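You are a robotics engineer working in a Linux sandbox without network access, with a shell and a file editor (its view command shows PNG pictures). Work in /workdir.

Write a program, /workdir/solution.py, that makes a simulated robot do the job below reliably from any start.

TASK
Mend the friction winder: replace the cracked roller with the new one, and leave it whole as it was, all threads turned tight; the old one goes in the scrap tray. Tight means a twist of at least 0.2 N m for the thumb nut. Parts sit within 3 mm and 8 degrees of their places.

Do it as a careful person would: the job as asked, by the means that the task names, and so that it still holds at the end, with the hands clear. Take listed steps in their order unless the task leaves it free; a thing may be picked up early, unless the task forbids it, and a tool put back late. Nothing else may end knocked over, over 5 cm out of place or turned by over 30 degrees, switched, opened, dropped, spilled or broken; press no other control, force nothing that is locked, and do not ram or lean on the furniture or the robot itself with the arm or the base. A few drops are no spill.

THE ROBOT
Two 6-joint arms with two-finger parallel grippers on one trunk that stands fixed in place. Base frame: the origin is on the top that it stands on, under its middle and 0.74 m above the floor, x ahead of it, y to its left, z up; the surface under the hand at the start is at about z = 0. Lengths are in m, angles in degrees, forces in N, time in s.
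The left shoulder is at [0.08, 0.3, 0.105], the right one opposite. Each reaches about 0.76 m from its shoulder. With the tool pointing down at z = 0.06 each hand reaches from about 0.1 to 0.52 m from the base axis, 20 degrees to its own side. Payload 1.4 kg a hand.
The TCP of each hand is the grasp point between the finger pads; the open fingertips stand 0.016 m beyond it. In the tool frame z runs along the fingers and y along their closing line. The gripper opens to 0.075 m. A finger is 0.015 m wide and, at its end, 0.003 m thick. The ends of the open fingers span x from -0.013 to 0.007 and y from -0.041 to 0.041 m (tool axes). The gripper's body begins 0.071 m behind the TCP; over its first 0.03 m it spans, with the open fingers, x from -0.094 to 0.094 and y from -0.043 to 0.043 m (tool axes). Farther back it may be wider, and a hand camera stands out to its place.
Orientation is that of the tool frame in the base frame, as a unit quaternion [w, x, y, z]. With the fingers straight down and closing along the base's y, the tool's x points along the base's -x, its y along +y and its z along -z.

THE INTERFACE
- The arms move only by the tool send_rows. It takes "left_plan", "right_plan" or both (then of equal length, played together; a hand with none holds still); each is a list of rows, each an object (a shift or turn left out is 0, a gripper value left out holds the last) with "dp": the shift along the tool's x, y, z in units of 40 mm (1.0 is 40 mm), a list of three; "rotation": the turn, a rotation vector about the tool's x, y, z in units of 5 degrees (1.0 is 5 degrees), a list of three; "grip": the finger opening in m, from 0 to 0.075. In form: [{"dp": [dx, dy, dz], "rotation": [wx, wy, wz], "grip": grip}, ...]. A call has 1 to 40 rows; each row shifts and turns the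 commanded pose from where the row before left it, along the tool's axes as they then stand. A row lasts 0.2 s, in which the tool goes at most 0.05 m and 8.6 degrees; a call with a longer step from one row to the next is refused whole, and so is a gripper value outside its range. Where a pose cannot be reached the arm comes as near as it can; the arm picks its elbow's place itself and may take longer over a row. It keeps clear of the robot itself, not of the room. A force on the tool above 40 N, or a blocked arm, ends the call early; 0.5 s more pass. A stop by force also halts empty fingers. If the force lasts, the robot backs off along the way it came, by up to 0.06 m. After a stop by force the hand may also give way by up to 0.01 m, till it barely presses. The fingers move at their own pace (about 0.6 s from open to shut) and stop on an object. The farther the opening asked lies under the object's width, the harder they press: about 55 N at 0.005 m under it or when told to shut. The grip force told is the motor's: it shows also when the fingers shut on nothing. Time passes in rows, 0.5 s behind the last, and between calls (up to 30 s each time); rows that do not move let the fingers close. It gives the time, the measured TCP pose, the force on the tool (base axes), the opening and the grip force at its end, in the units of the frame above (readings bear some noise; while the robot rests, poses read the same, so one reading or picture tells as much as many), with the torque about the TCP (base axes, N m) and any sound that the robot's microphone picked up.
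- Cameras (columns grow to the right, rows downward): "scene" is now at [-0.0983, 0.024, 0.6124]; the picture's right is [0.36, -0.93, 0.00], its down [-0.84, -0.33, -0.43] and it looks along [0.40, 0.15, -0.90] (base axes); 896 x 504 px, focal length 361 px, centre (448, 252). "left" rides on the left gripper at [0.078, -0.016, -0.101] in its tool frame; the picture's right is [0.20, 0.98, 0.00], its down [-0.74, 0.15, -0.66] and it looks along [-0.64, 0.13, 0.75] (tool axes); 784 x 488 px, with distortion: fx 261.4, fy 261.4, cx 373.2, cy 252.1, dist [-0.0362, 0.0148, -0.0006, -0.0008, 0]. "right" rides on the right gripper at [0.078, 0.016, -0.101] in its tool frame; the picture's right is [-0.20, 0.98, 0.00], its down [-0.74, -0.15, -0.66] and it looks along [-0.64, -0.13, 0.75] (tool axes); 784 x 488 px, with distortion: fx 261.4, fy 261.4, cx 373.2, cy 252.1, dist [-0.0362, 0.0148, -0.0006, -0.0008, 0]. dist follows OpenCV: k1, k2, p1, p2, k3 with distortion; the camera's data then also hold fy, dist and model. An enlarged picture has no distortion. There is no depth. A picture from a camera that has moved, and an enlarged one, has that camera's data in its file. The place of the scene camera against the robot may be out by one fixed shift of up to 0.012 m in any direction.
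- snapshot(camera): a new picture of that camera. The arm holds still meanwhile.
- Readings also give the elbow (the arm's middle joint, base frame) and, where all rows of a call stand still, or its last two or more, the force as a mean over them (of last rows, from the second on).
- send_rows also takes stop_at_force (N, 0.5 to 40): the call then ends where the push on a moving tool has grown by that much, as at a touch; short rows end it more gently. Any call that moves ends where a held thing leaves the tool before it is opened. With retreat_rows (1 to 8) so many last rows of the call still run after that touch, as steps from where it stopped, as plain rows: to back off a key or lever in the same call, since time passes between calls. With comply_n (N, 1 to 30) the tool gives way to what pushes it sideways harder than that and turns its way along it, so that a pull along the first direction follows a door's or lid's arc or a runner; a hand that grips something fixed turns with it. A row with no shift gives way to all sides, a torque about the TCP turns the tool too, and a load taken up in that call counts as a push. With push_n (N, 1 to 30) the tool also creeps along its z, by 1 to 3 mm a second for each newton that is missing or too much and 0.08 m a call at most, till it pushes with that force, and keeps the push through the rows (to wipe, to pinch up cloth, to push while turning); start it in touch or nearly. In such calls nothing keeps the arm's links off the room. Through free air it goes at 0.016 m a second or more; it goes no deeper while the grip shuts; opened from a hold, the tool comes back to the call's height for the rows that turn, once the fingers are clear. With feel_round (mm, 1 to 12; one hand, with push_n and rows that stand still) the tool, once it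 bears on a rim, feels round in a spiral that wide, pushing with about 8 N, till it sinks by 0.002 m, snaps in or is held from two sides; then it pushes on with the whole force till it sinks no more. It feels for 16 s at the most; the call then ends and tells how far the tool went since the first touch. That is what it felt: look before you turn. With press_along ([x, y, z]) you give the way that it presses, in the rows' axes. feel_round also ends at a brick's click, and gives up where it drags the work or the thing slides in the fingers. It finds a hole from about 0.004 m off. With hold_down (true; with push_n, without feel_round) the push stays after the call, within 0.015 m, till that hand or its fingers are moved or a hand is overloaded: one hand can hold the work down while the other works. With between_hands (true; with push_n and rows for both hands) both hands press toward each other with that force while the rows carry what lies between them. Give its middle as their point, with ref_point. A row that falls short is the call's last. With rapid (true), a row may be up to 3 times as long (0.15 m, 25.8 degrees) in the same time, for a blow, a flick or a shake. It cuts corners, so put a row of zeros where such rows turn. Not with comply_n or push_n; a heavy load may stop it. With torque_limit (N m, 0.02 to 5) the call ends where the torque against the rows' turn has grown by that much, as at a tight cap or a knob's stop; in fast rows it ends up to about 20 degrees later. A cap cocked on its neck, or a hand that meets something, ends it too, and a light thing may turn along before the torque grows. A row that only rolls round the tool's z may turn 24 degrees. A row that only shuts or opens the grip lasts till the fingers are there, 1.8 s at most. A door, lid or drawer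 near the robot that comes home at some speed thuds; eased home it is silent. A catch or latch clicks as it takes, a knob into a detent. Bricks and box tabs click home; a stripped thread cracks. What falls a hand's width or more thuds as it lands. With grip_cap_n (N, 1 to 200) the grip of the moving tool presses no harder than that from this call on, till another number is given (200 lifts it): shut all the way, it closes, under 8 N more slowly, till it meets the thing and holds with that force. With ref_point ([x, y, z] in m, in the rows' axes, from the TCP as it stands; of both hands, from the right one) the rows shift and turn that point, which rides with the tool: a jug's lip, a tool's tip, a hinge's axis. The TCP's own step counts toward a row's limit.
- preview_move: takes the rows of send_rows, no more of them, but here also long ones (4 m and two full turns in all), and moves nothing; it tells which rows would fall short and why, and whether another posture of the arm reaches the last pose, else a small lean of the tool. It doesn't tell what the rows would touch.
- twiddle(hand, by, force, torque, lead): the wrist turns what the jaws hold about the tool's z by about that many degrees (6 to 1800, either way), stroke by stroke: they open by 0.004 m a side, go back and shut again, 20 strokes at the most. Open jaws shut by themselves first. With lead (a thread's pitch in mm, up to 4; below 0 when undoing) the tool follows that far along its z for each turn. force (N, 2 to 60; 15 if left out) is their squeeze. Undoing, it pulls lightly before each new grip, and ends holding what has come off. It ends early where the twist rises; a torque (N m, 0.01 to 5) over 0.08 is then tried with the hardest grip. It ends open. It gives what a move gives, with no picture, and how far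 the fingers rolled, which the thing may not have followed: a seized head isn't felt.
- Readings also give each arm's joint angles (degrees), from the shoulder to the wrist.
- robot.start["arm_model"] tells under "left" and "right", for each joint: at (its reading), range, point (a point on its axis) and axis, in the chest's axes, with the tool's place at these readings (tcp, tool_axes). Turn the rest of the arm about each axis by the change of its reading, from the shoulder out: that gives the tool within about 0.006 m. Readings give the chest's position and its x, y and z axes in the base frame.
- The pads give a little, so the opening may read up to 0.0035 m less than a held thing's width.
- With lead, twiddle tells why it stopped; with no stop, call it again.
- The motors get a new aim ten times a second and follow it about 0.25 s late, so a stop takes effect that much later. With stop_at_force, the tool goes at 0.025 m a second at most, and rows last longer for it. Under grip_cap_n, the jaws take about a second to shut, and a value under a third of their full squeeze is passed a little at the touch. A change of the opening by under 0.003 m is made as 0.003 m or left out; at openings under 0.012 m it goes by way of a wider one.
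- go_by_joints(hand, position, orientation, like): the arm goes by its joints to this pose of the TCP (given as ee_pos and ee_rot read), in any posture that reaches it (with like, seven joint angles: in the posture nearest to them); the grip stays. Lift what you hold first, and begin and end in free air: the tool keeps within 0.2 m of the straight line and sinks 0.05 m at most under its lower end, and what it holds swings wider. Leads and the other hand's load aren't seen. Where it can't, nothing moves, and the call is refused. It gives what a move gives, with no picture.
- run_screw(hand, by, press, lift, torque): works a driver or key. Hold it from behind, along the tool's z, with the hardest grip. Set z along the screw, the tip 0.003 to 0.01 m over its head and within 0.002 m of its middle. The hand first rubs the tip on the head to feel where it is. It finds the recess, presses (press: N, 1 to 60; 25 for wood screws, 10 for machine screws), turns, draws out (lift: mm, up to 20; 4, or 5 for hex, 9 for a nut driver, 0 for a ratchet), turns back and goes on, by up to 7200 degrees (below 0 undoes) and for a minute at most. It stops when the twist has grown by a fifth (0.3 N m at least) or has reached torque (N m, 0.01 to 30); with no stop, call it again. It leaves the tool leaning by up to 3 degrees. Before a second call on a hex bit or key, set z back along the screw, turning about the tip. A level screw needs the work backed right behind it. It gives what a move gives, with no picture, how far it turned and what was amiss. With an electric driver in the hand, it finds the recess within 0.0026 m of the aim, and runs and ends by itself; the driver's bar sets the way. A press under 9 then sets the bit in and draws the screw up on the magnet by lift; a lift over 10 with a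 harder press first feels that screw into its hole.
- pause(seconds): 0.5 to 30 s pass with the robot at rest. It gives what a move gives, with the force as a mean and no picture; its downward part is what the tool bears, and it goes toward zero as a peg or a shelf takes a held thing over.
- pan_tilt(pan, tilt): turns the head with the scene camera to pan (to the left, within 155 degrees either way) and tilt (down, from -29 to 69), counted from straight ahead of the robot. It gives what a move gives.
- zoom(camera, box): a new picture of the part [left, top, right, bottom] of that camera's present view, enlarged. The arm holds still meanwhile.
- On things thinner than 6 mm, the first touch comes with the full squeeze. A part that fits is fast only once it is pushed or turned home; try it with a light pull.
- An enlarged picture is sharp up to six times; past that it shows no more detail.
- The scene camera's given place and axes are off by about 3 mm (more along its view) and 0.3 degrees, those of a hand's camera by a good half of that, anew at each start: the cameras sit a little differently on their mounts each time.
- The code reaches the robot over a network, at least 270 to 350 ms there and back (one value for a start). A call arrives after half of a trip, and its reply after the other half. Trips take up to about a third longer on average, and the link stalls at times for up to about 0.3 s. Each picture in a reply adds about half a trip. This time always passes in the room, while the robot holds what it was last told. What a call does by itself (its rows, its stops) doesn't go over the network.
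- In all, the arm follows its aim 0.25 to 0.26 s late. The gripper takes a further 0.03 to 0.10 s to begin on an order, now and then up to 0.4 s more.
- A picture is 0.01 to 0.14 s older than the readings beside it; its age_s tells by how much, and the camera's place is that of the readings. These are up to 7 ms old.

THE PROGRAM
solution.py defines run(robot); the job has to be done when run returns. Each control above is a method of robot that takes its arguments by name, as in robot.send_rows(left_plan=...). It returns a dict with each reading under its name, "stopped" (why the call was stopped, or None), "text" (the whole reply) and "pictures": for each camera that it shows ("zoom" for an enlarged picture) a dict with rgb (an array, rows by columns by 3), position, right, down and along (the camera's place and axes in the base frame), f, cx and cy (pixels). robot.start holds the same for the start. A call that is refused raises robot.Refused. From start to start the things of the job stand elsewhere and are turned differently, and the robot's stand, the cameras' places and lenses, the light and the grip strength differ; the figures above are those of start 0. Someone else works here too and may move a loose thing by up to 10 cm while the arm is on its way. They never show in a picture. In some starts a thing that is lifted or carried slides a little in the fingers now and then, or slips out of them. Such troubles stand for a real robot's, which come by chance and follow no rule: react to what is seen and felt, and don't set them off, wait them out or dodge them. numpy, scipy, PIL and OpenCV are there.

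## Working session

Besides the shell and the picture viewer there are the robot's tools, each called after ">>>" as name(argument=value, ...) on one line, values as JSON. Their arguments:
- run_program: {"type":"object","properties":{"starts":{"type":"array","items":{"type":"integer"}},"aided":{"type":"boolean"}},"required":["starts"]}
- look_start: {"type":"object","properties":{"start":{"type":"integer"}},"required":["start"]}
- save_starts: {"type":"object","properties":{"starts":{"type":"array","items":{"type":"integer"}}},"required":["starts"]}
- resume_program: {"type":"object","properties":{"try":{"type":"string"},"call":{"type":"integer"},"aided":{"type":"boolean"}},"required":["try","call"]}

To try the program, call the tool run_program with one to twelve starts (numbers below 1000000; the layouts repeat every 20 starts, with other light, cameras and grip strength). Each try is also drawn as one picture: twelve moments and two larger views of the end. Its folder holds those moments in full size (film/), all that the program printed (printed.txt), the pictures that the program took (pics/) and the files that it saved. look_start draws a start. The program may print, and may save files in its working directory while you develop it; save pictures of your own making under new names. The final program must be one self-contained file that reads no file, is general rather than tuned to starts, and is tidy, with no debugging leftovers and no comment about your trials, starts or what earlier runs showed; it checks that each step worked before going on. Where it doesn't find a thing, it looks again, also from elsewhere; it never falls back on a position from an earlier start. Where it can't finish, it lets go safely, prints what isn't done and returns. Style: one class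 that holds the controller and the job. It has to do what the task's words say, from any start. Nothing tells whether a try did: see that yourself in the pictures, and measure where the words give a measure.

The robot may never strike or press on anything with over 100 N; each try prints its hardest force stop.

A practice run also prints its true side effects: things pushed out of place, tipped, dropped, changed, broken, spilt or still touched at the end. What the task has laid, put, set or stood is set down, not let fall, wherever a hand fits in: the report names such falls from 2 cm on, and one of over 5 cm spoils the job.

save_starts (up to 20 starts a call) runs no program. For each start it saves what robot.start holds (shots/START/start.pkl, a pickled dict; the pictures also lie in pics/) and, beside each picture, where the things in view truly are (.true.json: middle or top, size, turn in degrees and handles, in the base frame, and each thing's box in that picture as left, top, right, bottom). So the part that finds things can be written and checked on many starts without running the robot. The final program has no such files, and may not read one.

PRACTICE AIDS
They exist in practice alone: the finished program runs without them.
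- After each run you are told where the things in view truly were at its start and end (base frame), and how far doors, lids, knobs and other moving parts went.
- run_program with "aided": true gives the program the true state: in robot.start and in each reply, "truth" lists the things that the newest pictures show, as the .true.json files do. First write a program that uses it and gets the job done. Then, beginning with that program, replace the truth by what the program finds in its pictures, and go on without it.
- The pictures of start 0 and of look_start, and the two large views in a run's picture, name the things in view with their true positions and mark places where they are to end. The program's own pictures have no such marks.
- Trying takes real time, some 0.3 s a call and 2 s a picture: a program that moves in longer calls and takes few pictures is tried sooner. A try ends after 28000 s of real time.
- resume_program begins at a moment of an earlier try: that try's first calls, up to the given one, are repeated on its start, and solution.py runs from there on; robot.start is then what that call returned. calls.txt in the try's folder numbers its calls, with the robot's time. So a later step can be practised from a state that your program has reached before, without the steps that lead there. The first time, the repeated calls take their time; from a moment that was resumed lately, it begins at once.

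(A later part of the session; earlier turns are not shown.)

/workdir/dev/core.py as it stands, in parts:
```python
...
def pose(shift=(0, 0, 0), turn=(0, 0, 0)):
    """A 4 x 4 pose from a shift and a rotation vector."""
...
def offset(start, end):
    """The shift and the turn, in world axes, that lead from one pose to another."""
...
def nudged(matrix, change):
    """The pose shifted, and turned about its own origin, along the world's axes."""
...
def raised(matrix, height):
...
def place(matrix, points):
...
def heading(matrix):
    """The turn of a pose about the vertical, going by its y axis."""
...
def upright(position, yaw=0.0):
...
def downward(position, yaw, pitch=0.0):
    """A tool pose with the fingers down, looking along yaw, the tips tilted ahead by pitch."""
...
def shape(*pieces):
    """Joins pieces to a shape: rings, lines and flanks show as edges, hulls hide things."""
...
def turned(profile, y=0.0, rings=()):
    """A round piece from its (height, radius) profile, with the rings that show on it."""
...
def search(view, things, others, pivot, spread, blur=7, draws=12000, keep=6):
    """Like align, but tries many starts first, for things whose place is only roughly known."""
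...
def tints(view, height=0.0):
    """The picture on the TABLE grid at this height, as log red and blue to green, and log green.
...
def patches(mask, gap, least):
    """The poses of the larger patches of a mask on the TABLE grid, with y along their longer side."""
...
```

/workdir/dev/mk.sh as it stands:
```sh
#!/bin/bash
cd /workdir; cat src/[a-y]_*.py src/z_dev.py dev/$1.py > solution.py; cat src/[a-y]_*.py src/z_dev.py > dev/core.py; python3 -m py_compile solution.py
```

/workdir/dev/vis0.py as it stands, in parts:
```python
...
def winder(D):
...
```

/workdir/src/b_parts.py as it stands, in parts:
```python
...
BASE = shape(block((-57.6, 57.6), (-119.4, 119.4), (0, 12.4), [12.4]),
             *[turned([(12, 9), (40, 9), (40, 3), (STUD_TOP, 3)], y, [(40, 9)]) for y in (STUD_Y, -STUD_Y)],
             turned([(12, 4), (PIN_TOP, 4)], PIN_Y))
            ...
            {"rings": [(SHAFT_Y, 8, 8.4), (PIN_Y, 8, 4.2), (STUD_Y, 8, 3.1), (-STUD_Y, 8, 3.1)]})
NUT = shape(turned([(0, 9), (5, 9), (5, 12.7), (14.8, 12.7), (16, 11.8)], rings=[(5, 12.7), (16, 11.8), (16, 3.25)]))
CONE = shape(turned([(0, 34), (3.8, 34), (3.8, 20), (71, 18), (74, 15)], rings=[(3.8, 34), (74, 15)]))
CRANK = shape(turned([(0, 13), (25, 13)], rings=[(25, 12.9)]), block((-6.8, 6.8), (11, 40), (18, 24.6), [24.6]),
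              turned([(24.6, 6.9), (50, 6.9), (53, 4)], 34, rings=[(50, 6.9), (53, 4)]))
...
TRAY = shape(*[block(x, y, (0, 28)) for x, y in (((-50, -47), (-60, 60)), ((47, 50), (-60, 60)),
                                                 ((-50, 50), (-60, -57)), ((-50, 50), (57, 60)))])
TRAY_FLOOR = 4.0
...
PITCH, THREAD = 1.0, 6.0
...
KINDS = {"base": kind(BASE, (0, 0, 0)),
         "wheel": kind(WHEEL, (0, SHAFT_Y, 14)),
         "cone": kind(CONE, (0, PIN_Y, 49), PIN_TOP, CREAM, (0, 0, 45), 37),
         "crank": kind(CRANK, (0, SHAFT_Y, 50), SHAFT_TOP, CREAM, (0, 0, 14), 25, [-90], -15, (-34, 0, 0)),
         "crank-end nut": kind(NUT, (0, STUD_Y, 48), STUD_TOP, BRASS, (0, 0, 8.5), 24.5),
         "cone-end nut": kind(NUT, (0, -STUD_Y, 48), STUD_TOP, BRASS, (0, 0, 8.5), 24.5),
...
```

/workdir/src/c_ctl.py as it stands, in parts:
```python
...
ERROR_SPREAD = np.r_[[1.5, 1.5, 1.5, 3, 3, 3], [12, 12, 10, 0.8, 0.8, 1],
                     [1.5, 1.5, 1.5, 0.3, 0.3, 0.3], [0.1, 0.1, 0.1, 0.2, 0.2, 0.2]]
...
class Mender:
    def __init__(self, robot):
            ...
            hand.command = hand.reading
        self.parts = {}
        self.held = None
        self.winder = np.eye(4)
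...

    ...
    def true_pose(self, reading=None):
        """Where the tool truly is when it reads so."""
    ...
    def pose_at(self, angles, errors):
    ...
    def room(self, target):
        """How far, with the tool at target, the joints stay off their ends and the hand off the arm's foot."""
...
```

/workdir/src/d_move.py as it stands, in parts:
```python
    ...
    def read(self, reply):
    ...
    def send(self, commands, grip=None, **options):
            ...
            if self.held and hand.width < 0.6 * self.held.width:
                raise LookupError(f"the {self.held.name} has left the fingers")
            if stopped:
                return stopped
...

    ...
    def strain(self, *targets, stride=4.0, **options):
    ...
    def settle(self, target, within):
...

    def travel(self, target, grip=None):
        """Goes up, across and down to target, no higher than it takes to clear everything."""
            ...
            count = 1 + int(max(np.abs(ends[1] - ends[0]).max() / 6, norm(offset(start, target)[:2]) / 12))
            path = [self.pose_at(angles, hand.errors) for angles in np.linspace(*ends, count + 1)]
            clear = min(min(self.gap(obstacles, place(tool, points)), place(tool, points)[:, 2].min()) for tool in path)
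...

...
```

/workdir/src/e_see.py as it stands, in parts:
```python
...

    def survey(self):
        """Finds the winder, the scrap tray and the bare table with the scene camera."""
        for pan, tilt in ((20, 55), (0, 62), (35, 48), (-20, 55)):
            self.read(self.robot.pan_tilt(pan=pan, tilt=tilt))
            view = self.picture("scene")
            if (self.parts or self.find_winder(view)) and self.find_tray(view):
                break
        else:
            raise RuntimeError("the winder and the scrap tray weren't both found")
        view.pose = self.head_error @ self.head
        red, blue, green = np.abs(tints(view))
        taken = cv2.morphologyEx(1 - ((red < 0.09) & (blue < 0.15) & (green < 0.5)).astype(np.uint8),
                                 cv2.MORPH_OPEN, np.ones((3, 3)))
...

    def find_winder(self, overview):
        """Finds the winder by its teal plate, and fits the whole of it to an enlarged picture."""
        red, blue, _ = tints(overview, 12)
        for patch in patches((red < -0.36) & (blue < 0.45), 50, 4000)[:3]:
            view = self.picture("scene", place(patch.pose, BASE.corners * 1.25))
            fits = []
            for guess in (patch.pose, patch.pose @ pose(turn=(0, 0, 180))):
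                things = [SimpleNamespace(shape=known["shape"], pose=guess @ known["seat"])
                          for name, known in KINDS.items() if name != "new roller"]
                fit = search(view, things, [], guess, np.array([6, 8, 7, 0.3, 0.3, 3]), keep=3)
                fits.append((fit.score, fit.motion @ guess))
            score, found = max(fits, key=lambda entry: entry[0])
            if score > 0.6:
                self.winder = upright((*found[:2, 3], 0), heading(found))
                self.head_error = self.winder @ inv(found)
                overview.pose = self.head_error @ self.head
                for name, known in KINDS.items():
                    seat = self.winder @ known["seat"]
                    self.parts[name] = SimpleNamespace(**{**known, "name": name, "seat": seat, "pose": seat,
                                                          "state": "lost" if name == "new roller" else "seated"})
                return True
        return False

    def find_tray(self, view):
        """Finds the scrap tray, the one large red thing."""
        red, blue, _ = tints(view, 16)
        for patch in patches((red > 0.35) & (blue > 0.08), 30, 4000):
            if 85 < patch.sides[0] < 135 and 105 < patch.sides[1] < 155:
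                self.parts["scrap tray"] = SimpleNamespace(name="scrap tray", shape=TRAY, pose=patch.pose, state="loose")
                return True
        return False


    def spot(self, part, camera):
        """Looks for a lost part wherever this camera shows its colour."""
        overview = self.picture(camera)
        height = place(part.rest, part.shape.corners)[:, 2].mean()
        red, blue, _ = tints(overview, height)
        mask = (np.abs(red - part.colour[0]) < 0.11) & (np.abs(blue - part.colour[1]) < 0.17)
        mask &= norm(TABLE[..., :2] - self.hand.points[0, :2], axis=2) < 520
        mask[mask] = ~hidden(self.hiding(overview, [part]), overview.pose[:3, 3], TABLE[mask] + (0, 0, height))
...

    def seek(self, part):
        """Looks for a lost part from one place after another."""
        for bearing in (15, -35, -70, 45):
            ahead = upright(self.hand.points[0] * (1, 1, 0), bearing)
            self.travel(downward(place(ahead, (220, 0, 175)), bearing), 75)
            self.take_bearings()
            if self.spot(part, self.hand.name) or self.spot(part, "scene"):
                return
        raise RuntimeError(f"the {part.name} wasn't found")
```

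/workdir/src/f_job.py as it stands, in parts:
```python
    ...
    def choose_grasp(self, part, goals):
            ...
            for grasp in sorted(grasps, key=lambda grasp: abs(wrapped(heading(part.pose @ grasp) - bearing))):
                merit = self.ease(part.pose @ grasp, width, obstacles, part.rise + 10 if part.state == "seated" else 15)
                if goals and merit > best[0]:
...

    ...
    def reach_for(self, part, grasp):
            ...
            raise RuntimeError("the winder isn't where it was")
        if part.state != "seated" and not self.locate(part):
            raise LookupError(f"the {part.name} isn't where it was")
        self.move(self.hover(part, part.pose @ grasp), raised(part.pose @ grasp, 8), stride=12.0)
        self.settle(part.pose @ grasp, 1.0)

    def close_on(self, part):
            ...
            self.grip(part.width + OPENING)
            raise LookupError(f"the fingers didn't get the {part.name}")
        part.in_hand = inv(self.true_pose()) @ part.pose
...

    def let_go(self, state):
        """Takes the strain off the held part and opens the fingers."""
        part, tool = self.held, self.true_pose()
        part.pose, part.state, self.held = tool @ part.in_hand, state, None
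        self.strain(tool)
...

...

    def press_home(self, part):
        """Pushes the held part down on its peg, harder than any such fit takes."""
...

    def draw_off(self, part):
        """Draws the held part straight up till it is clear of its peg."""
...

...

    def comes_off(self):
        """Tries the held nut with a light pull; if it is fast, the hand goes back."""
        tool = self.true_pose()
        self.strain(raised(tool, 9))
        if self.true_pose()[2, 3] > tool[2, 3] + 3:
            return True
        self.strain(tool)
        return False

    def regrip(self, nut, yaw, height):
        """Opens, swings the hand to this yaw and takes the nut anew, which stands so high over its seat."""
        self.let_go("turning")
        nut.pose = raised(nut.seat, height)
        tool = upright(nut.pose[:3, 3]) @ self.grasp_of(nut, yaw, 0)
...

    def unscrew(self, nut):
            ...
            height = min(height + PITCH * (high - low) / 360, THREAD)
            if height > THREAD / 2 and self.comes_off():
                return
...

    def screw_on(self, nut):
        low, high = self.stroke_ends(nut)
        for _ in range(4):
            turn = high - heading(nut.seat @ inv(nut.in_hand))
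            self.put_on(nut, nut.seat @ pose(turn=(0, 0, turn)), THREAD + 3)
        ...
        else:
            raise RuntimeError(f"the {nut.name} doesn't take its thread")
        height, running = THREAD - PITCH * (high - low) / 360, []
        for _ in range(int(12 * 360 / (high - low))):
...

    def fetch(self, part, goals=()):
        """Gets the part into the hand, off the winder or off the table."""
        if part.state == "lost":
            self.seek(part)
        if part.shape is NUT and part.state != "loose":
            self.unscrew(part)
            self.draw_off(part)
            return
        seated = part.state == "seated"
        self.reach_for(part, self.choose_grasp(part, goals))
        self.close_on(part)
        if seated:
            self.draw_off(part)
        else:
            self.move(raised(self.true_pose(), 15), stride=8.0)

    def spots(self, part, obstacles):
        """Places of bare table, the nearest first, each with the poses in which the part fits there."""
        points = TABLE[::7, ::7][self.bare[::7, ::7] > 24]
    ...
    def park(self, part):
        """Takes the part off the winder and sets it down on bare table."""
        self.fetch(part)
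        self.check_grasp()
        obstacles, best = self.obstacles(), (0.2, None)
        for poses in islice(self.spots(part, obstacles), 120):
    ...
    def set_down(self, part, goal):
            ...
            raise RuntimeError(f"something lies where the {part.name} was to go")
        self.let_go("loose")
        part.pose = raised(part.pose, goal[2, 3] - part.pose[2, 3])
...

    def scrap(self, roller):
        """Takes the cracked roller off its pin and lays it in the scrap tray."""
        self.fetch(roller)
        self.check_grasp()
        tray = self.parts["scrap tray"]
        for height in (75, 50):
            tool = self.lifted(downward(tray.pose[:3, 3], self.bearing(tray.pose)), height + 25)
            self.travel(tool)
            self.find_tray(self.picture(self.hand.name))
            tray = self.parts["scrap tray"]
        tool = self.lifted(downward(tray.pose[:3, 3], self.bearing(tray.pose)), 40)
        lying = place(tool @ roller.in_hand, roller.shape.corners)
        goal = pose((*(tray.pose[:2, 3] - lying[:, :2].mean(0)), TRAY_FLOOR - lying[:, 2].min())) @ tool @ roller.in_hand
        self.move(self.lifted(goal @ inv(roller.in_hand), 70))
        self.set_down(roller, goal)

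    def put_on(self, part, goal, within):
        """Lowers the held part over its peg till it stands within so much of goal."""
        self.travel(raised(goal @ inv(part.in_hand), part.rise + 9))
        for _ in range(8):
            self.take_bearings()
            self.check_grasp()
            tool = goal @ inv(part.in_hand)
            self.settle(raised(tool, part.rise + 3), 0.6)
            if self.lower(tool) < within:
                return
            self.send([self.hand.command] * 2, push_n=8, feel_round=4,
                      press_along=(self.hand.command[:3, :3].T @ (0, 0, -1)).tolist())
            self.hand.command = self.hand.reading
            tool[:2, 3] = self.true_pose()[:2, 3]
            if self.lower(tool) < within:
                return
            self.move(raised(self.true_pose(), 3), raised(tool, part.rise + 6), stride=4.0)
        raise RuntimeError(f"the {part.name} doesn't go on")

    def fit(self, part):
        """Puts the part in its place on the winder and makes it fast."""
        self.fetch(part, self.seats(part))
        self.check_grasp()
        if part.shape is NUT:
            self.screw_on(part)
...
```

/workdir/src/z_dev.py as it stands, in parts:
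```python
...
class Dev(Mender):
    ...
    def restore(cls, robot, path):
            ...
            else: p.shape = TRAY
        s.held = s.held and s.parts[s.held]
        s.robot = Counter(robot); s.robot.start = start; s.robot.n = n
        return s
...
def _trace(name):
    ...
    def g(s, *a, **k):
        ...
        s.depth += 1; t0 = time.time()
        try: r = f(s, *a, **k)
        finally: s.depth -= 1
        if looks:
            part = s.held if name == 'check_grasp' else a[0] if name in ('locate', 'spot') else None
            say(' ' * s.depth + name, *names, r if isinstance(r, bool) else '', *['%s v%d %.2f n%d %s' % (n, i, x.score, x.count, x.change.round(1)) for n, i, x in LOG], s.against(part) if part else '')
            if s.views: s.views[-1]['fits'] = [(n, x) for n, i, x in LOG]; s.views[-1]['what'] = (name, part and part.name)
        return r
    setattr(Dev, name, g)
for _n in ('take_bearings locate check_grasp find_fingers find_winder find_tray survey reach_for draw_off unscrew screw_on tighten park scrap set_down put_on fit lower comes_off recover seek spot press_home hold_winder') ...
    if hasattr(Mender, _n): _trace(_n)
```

View /workdir/start0/pics/000_scene.png

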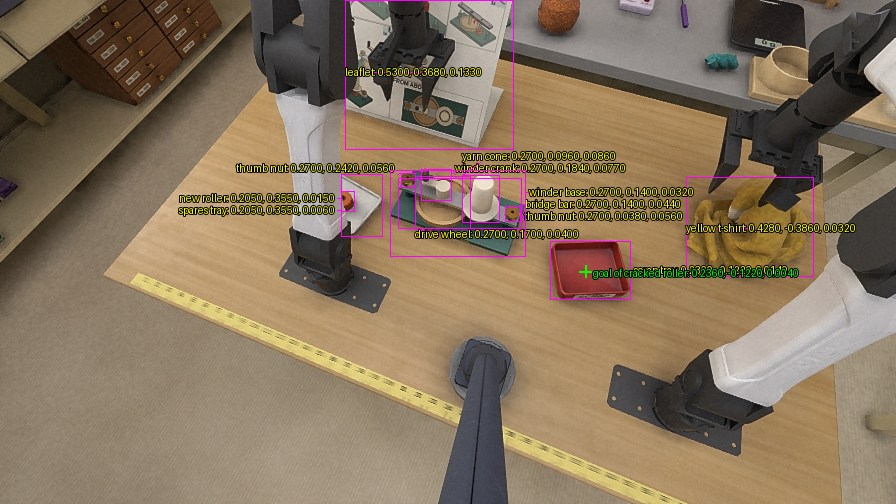

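```bash
cd /workdir && cp -r src src_ctx3 && python3 - <<'EOF'
import re
def sub(path, old, new):
    s=open(path).read(); assert s.count(old)==1,(path,old,s.count(old)); open(path,'w').write(s.replace(old,new))
sub('src/b_parts.py',"NUT = shape(turned([(0, 9), (5, 9), (5, 12.7), (14.8, 12.7), (16, 11.8)], rings=[(5, 12.7), (16, 11.8), (16, 3.25)]))",
 "NUT = shape(turned([(0, 9), (5.7, 9), (5.7, 12.6), (14.8, 12.6), (16, 11.8)], rings=[(5.7, 12.6), (16, 11.8), (16, 3.25)]))")
sub('src/c_ctl.py',"""        self.parts = {}
""","""        self.parts = {name: SimpleNamespace(**known, name=name, pose=known["seat"], state="seated")
                      for name, known in KINDS.items()}
        self.parts["new roller"].state = "lost"
        self.tray = self.parts["scrap tray"] = SimpleNamespace(shape=TRAY, pose=np.eye(4), state="lost")
""")
sub('src/d_move.py',"""                raise LookupError(f"the {self.held.name} has left the fingers")
""","""                part, self.held = self.held, None
                part.pose, part.state = self.true_pose() @ part.in_hand, "lost"
                raise RuntimeError(f"the {part.name} has left the fingers")
""")
sub('src/d_move.py',"""    def travel(self, target, grip=None):""","""    def off_foot(self, tool):
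        \"\"\"The tool's pose, shifted outward as far as it takes to keep the hand off the arm's foot.\"\"\"
        reach = tool[:2, 3] - self.hand.points[0, :2]
        for shift in range(0, 90, 6):
            tried = pose((*(reach * shift / norm(reach)), 0)) @ tool
            if self.room(tried) > 1.9:
                return tried
        return tool

    def travel(self, target, grip=None):""")
sub('src/d_move.py',"path = [self.pose_at(angles, hand.errors) for","path = [self.off_foot(self.pose_at(angles, hand.errors)) for")
s=open('src/e_see.py').read()
a=s.index("    def survey(self):"); b=s.index("        view.pose = self.head_error @ self.head\n        red, blue, green")
s=s[:a]+'''    def survey(self):
        """Finds the winder, the scrap tray and the bare table with the scene camera."""
        found = False
        for pan, tilt in ((20, 55), (0, 62), (35, 48), (-20, 55)):
            self.read(self.robot.pan_tilt(pan=pan, tilt=tilt))
            view = self.picture("scene")
            found = found or self.find_winder(view)
            if found and self.find_tray(view):
                break
        else:
            raise RuntimeError("the winder and the scrap tray weren't both found")
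'''+s[b+len("        view.pose = self.head_error @ self.head\n"):]
a=s.index("    def find_winder(self"); b=s.index("    def spot(self")
s=s[:a]+'''    def find_winder(self, overview):
        """Finds the winder by its teal plate, and fits the whole of it to an enlarged picture."""
        red, blue, _ = tints(overview, 12)
        for patch in patches((red < -0.36) & (blue < 0.45), 50, 4000)[:3]:
            view = self.picture("scene", place(patch.pose, BASE.corners * 1.25))
            fits = []
            for guess in (patch.pose, patch.pose @ pose(turn=(0, 0, 180))):
                things = [SimpleNamespace(shape=part.shape, pose=guess @ KINDS[name]["seat"])
                          for name, part in self.parts.items() if part.state == "seated"]
                fit = search(view, things, [], guess, np.array([6, 8, 7, 0.3, 0.3, 3]), keep=3)
                fits.append((fit.score, fit.motion @ guess))
            score, found = max(fits, key=lambda entry: entry[0])
            if score > 0.6:
                self.winder = upright((*found[:2, 3], 0), heading(found))
                self.head_error = self.winder @ inv(found) @ self.head_error
                overview.pose = self.head_error @ self.head
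                for name, known in KINDS.items():
                    part, seat = self.parts[name], self.winder @ known["seat"]
                    if self.on_peg(part):
                        part.pose = seat @ inv(part.seat) @ part.pose
                    part.seat = seat
                return True
        return False

    def find_tray(self, view):
        """Finds the scrap tray, the one large red thing."""
        red, blue, _ = tints(view, 16)
        for patch in patches((red > 0.35) & (blue > 0.08), 30, 4000):
            if 85 < patch.sides[0] < 135 and 105 < patch.sides[1] < 155:
                self.tray.pose, self.tray.state = patch.pose, "loose"
                return True
        return False

    @staticmethod
    def on_peg(part):
        """Whether the part is somewhere on its stud, pin or shaft."""
        x, y, z = part.pose[:3, 3] - part.seat[:3, 3]
        return np.hypot(x, y) < 6 and -5 < z < max(part.rise, 1)

'''+s[b:]
a=s.index("    def seek(self")
s=s[:a]+'''    def seek(self, part):
        """Looks for a lost part: on its peg if it was there, then from one place after another."""
        if self.on_peg(part) and part.name != "new roller":
            part.pose = part.seat
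            if self.locate(part, (1, 1, 5, 1, 1, 3)):
                part.state = "loose"
                return
        for bearing in (15, -35, -70, 45):
            ahead = upright(self.hand.points[0] * (1, 1, 0), bearing)
            self.travel(downward(place(ahead, (220, 0, 175)), bearing), 75)
            self.take_bearings()
            if self.spot(part, self.hand.name) or self.spot(part, "scene"):
                return
        raise RuntimeError(f"the {part.name} wasn't found")

'''
open('src/e_see.py','w').write(s)

s=open('src/f_job.py').read()
def rep(old,new):
    global s
    assert s.count(old)==1,(old,s.count(old)); s=s.replace(old,new)
def between(a,b,new):
    global s
    i=s.index(a); j=s.index(b,i) if b else len(s); s=s[:i]+new+s[j:]
rep('part.rise + 10 if part.state == "seated" else 15','part.rise + 10 if self.on_peg(part) else 15')
rep('''            raise LookupError(f"the {part.name} isn't where it was")''','''            part.state = "lost"
            raise RuntimeError(f"the {part.name} isn't where it was")''')
rep('''            raise LookupError(f"the fingers didn't get the {part.name}")''','''            part.state = "loose"
            raise RuntimeError(f"the fingers didn't get the {part.name}")''')
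rep('''    def let_go(self, state):''','''    def let_go(self):''')
rep('''tool @ part.in_hand, state, None''','''tool @ part.in_hand, "loose", None''')
s=s.replace('self.let_go("turning")','self.let_go()').replace('self.let_go("loose")','self.let_go()')
between("    def press_home(self","    def draw_off(self",'''    def feel(self, tool):
        """Taps the held part round about on what it stands on till it sinks. Returns the tool's goal from there."""
        top = self.true_pose()[2, 3]
        for tap in range(1, 17):
            aside = (0.5 + 0.7 * np.sqrt(tap)) * np.array([np.cos(2.4 * tap), np.sin(2.4 * tap)])
            aim = nudged(tool, np.r_[aside, top - tool[2, 3], 0, 0, 1.5 * np.sin(1.7 * tap)])
            here = self.true_pose()
            self.strain(raised(here, top + 4 - here[2, 3]), raised(aim, 4), raised(aim, -7), stride=5.0)
            here = self.true_pose()
            if here[2, 3] < top - 2:
                return nudged(tool, offset(tool, here) * (1, 1, 0, 0, 0, 1))
            top = max(top, here[2, 3])
        return None

    def press_home(self, part):
        """Pushes the held part down on its peg, harder than any such fit takes."""
        tool = self.true_pose()
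        for depth in range(8, 75, 4):
            if self.strain(raised(tool, -depth), stride=2.5) or self.hand.push > 29:
                break
        self.strain(raised(tool, self.true_pose()[2, 3] - tool[2, 3]))

''')
between("    def comes_off(self","    def regrip(self",'''    def comes_off(self):
        """Tries the held nut with a light pull; if it is fast, the hand goes back."""
        tool = self.true_pose()
        for aim in range(9, 22, 3):
            self.strain(raised(tool, aim))
            if self.true_pose()[2, 3] > tool[2, 3] + 3:
                return True
            if self.hand.push < -6.5:
                break
        self.strain(tool)
        return False

''')
rep("if height > THREAD / 2 and self.comes_off():","if height > THREAD - 1.3 and self.comes_off():")
between("        for _ in range(4):\n            turn = high","        else:\n            raise RuntimeError(f\"the {nut.name} doesn't take",'''        for attempt in range(5):
            tool = self.line_up(nut, nut.seat @ pose(turn=(0, 0, high - heading(nut.seat @ inv(nut.in_hand)))))
            if self.lower(tool) > THREAD + 1.3 or attempt % 2:
                self.feel(tool)
            self.strain(*self.winding(nut, raised(self.true_pose(), -5), low - high))
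            if not self.comes_off():
                break
''')
between("    def fetch(self","    def spots(self",'''    def fetch(self, part, goals=()):
        """Gets the part into the hand, off the winder or off the table."""
        if part.state == "lost":
            self.seek(part)
        if part is not self.held:
            on_peg = self.on_peg(part)
            if on_peg and part.shape is NUT:
                self.unscrew(part)
            else:
                self.reach_for(part, self.choose_grasp(part, goals))
                self.close_on(part)
            if on_peg:
                self.draw_off(part)
            else:
                self.move(raised(self.true_pose(), 15), stride=8.0)
        self.check_grasp()

''')
s=s.replace("        self.fetch(part)\n        self.check_grasp()\n","        self.fetch(part)\n")
rep("        self.locate(part)\n\n    def scrap","        self.locate(part, (3, 3, 0.7, 1, 1, 3))\n\n    def scrap")
between("    def scrap(self",None,'''    def scrap(self, roller):
        """Takes the cracked roller off its pin and lays it in the scrap tray."""
        self.fetch(roller)
        tray = self.tray
        for height in (100, 75):
            self.travel(self.lifted(downward(tray.pose[:3, 3], self.bearing(tray.pose)), height))
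            if not self.find_tray(self.picture(self.hand.name)):
                tray.state = "lost"
                raise RuntimeError("the scrap tray isn't where it was")
        self.check_grasp()
        tool = self.lifted(downward(tray.pose[:3, 3], self.bearing(tray.pose)), 40)
        lying = place(tool @ roller.in_hand, roller.shape.corners)
        goal = pose((*(tray.pose[:2, 3] - lying[:, :2].mean(0)), TRAY_FLOOR - lying[:, 2].min())) @ tool @ roller.in_hand
        self.move(self.lifted(goal @ inv(roller.in_hand), 70))
        self.set_down(roller, goal)
        self.find_tray(self.picture(self.hand.name))
        if np.abs(place(inv(tray.pose), roller.pose[:3, 3])[:2]).max() > 45:
            raise RuntimeError("the cracked roller isn't in the scrap tray")

    def line_up(self, part, goal):
        """Brings the held part just over its peg. Returns the tool's pose that has it at goal."""
        self.travel(raised(goal @ inv(part.in_hand), part.rise + 9))
        if not self.take_bearings():
            raise RuntimeError("the winder isn't where it was")
        self.check_grasp()
        tool = goal @ inv(part.in_hand)
        self.settle(raised(tool, part.rise + 3), 0.6)
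        return tool

    def put_on(self, part, goal, within):
        """Lowers the held part over its peg till it stands within so much of goal."""
        for _ in range(4):
            tool = self.line_up(part, goal)
            for _ in range(4):
                if self.lower(tool) < within:
                    return
                tool = self.feel(tool)
                if tool is None:
                    break
            self.draw_off(part)
        raise RuntimeError(f"the {part.name} doesn't go on")

    def fit(self, part):
        """Puts the part in its place on the winder and makes it fast."""
        self.fetch(part, self.seats(part))
        if part.shape is NUT:
            self.screw_on(part)
        else:
            goal = self.choose_goal(part, part.in_hand, self.seats(part), part.rise + 10)[1]
            pushed = part.shape in (CONE, CRANK)
            self.put_on(part, goal, part.rise - 4 if pushed else 2.5)
            if pushed:
                self.press_home(part)
        self.let_go()
        self.back_off(part)
        self.take_bearings()
        part.pose = part.seat
        self.locate(part, (1, 1, 3, 1, 1, 3))
        part.pose, part.state = part.seat, "seated"

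    # ------------------------------------------------------------ the job

    def look_down(self, shift=(0, 60), turn=10):
        """Takes the hand to a place from which its camera sees the whole winder."""
        at = pose(self.winder[:3, 3] + (*shift, 0))
        self.travel(self.lifted(downward(at[:3, 3], self.bearing(at) + turn), 170), None if self.held else 50)

    def get_oriented(self):
        """Finds the things with the scene camera, then learns the arm's errors from a few looks at the winder."""
        self.withdraw()
        self.survey()
        self.hand.doubt[6:12, 6:12] += np.diag(ERROR_SPREAD[6:12] ** 2)
        for number, (shift, turn) in enumerate((((25, 110), -25), ((0, 60), 10), ((0, 0), -45))):
            self.look_down(shift, turn)
            if self.hand.mount is self.hand.stated_mount:
                self.find_fingers()
            self.take_bearings(rough=number < 2)

    def recover(self):
        """Gets the hand free after a mishap and makes sure where the winder stands."""
        self.hand.command = self.hand.reading
        if self.held:
            self.held.pose = self.true_pose() @ self.held.in_hand
            if self.on_peg(self.held):
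                self.let_go()
        self.move(raised(self.true_pose(), 10), self.lifted(self.true_pose(), self.true_pose()[2, 3] + 45), stride=12.0)
        self.look_down()
        if self.tray.state == "lost" or not self.take_bearings():
            self.get_oriented()

    def persist(self, step, part):
        """Does a step, beginning it anew after a mishap."""
        for attempt in range(6):
            try:
                if attempt:
                    self.recover()
                return step(part)
            except (RuntimeError, self.robot.Refused) as trouble:
                print(f"Mishap: {trouble}.")
        raise RuntimeError("the same step failed again and again")

    def prepare(self):
        self.hand = self.hands["right"]
        self.withdraw()
        self.hand = self.hands["left"]
        self.get_oriented()
''')
open('src/f_job.py','w').write(s)
EOF
grep -n "hidden\|def obstacles" -A3 src/d_move.py | head -20
```

```text
78:    def obstacles(self, *skipped):
79-        """The surfaces of all that the hand must keep off, ready for distance queries."""
80-        return cKDTree(np.vstack([self.walls, STAND] + [
81-            place(part.pose, part.shape.cloud) for part in self.parts.values()
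```

```bash
cd /workdir && python3 - <<'EOF'
def sub(path, old, new):
    s=open(path).read(); assert s.count(old)==1,(path,old,s.count(old)); open(path,'w').write(s.replace(old,new))
sub('src/c_ctl.py','''        self.parts["new roller"].state = "lost"
''','''        vars(self.parts["new roller"]).update(pose=np.eye(4), state="lost")
''')
sub('src/e_see.py',''' and part.name != "new roller":''',''':''')
sub('src/z_dev.py',"        s.held = s.held and s.parts[s.held]\n","        s.held = s.held and s.parts[s.held]; s.tray = s.parts['scrap tray']\n")
sub('src/z_dev.py',"recover seek spot press_home hold_winder'","recover seek spot press_home hold_winder feel line_up get_oriented'")
sub('src/z_dev.py',"        try: r = f(s, *a, **k)\n        finally: s.depth -= 1\n        if looks:","        try: r = f(s, *a, **k)\n        except RuntimeError as e:\n            if not getattr(e, 'said', 0): say('MISHAP', e); e.said = 1\n            raise\n        finally: s.depth -= 1\n        if looks:")
EOF
cat > dev/y6.py <<'EOF'
def run(robot):
    m=Dev(robot)
    try: body(m)
    except Exception: say(traceback.format_exc()); print(traceback.format_exc()[-300:])
    finally: m.dump()
def body(m):
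    m.prepare(); m.checkpoint('cal')
    steps=[(m.park,n) for n in ('cone','crank','crank-end nut','cone-end nut','bar')]+[(m.scrap,'cracked roller')]+[(m.fit,n) for n in ('new roller','bar','cone-end nut','crank-end nut','crank','cone')]
    for i,(step,n) in enumerate(steps):
        m.persist(step,m.parts[n]); m.checkpoint('%02d'%i)
    m.look_down(); m.take_bearings(); m.withdraw()
EOF
dev/mk.sh y6; python3 -m pyflakes solution.py 2>&1 | head; sed -n '/def survey/,/def find_winder/p' src/e_see.py; cat dev/s1.py | head -40
```

```text
python3.13: No module named pyflakes
    def survey(self):
        """Finds the winder, the scrap tray and the bare table with the scene camera."""
        found = False
        for pan, tilt in ((20, 55), (0, 62), (35, 48), (-20, 55)):
            self.read(self.robot.pan_tilt(pan=pan, tilt=tilt))
            view = self.picture("scene")
            found = found or self.find_winder(view)
            if found and self.find_tray(view):
                break
        else:
            raise RuntimeError("the winder and the scrap tray weren't both found")
        red, blue, green = np.abs(tints(view))
        taken = cv2.morphologyEx(1 - ((red < 0.09) & (blue < 0.15) & (green < 0.5)).astype(np.uint8),
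                                 cv2.MORPH_OPEN, np.ones((3, 3)))
        self.bare = CELL * cv2.distanceTransform(np.pad(1 - taken, 1), cv2.DIST_L2, 5)[1:-1, 1:-1]
        labels = cv2.connectedComponents(taken * (TABLE[..., 0] > self.winder[0, 3] + 80) * np.isfinite(red))[1]
        tall = np.isin(labels, labels[-1][labels[-1] > 0]).astype(np.uint8)
        rim = TABLE[tall > cv2.erode(tall, np.ones((3, 3)))][::3]
        self.walls = np.vstack([rim + (0, 0, height) for height in range(0, 200, 10)])

    def find_winder(self, overview):
from core import *
from sheet import sheet
import json
def start_view(k):
    s=pickle.load(open(f'../shots/{k}/start.pkl','rb')); p=s['pictures']['scene']
    return SimpleNamespace(rgb=p['rgb'],size=p['rgb'].shape[1::-1],f=p['f'],centre=np.array([p['cx'],p['cy']]),pose=Mender.camera_pose(p),smooth=cv2.GaussianBlur(p['rgb'].astype(np.float32),(0,0),0.8))
def truth(k):
    t=json.load(open(f'../shots/{k}/pics/000_scene.true.json')); return t['things'] if isinstance(t,dict) else t
if __name__=='__main__':
    ims=[]
    for k in (0,3,4,8,14,10):
        v=start_view(k)
        X,Y=np.meshgrid(np.arange(520,-80,-2.),np.arange(680,-360,-2.),indexing='ij')
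        sp=pixels(v,np.stack([X,Y,0*X],-1)).astype(np.float32)
        top=cv2.remap(v.smooth,sp,None,cv2.INTER_LINEAR)
        ims.append(top[:,:,::-1].astype(np.uint8))
    sheet(ims,'/tmp/s.png',3,520)
```

```bash
cd /workdir && cat > dev/lint.py <<'EOF'
import ast,sys,builtins,symtable,re
path=sys.argv[1]; src=open(path).read(); tree=ast.parse(src)
top=symtable.symtable(src,path,'exec'); known={s.get_name() for s in top.get_symbols() if s.is_assigned() or s.is_imported() or s.is_namespace()}|set(dir(builtins))
used=set()
def walk(t):
    for s in t.get_symbols():
        if s.is_referenced() and (s.is_global() or t is top):
            used.add(s.get_name())
            if s.get_name() not in known: print('undefined',s.get_name(),'in',t.get_name())
    for c in t.get_children(): walk(c)
walk(top)
cls=[n for n in tree.body if isinstance(n,ast.ClassDef) and n.name=='Mender'][0]
meths={n.name for n in cls.body if isinstance(n,ast.FunctionDef)}
attrs={n.attr for n in ast.walk(cls) if isinstance(n,ast.Attribute) and isinstance(n.ctx,ast.Store) and isinstance(n.value,ast.Name) and n.value.id=='self'}
ref={n.attr for n in ast.walk(cls) if isinstance(n,ast.Attribute) and isinstance(n.ctx,ast.Load) and isinstance(n.value,ast.Name) and n.value.id=='self'}
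print('unknown attrs',ref-meths-attrs,'| unused methods',meths-ref-{'__init__'},'| unused attrs',attrs-ref)
print('unused globals',{s.get_name() for s in top.get_symbols() if (s.is_assigned() or s.is_imported())}-used)
for f in ast.walk(cls):
    if isinstance(f,ast.FunctionDef):
        names={n.id for n in ast.walk(f) if isinstance(n,ast.Name) and isinstance(n.ctx,ast.Load)}
        un=[a.arg for a in f.args.args if a.arg not in names]
        if un: print('unused args',f.name,un)
print('long lines',[i+1 for i,l in enumerate(src.split('\n')) if len(l)>120][:40])
EOF
python3 dev/lint.py solution.py
```

```text
unknown attrs set() | unused methods {'scrap', 'persist', 'fit', 'prepare', 'park'} | unused attrs {'reply'}
unused globals {'os', 'run', 'on_level'}
unused args seats ['self']
unused args press_home ['part']
unused args winding ['self']
long lines [346, 491, 607, 655, 803, 947, 1114, 1214, 1233, 1244, 1250, 1251, 1264, 1271, 1273, 1275, 1280, 1284, 1294, 1295, 1298, 1307]
```

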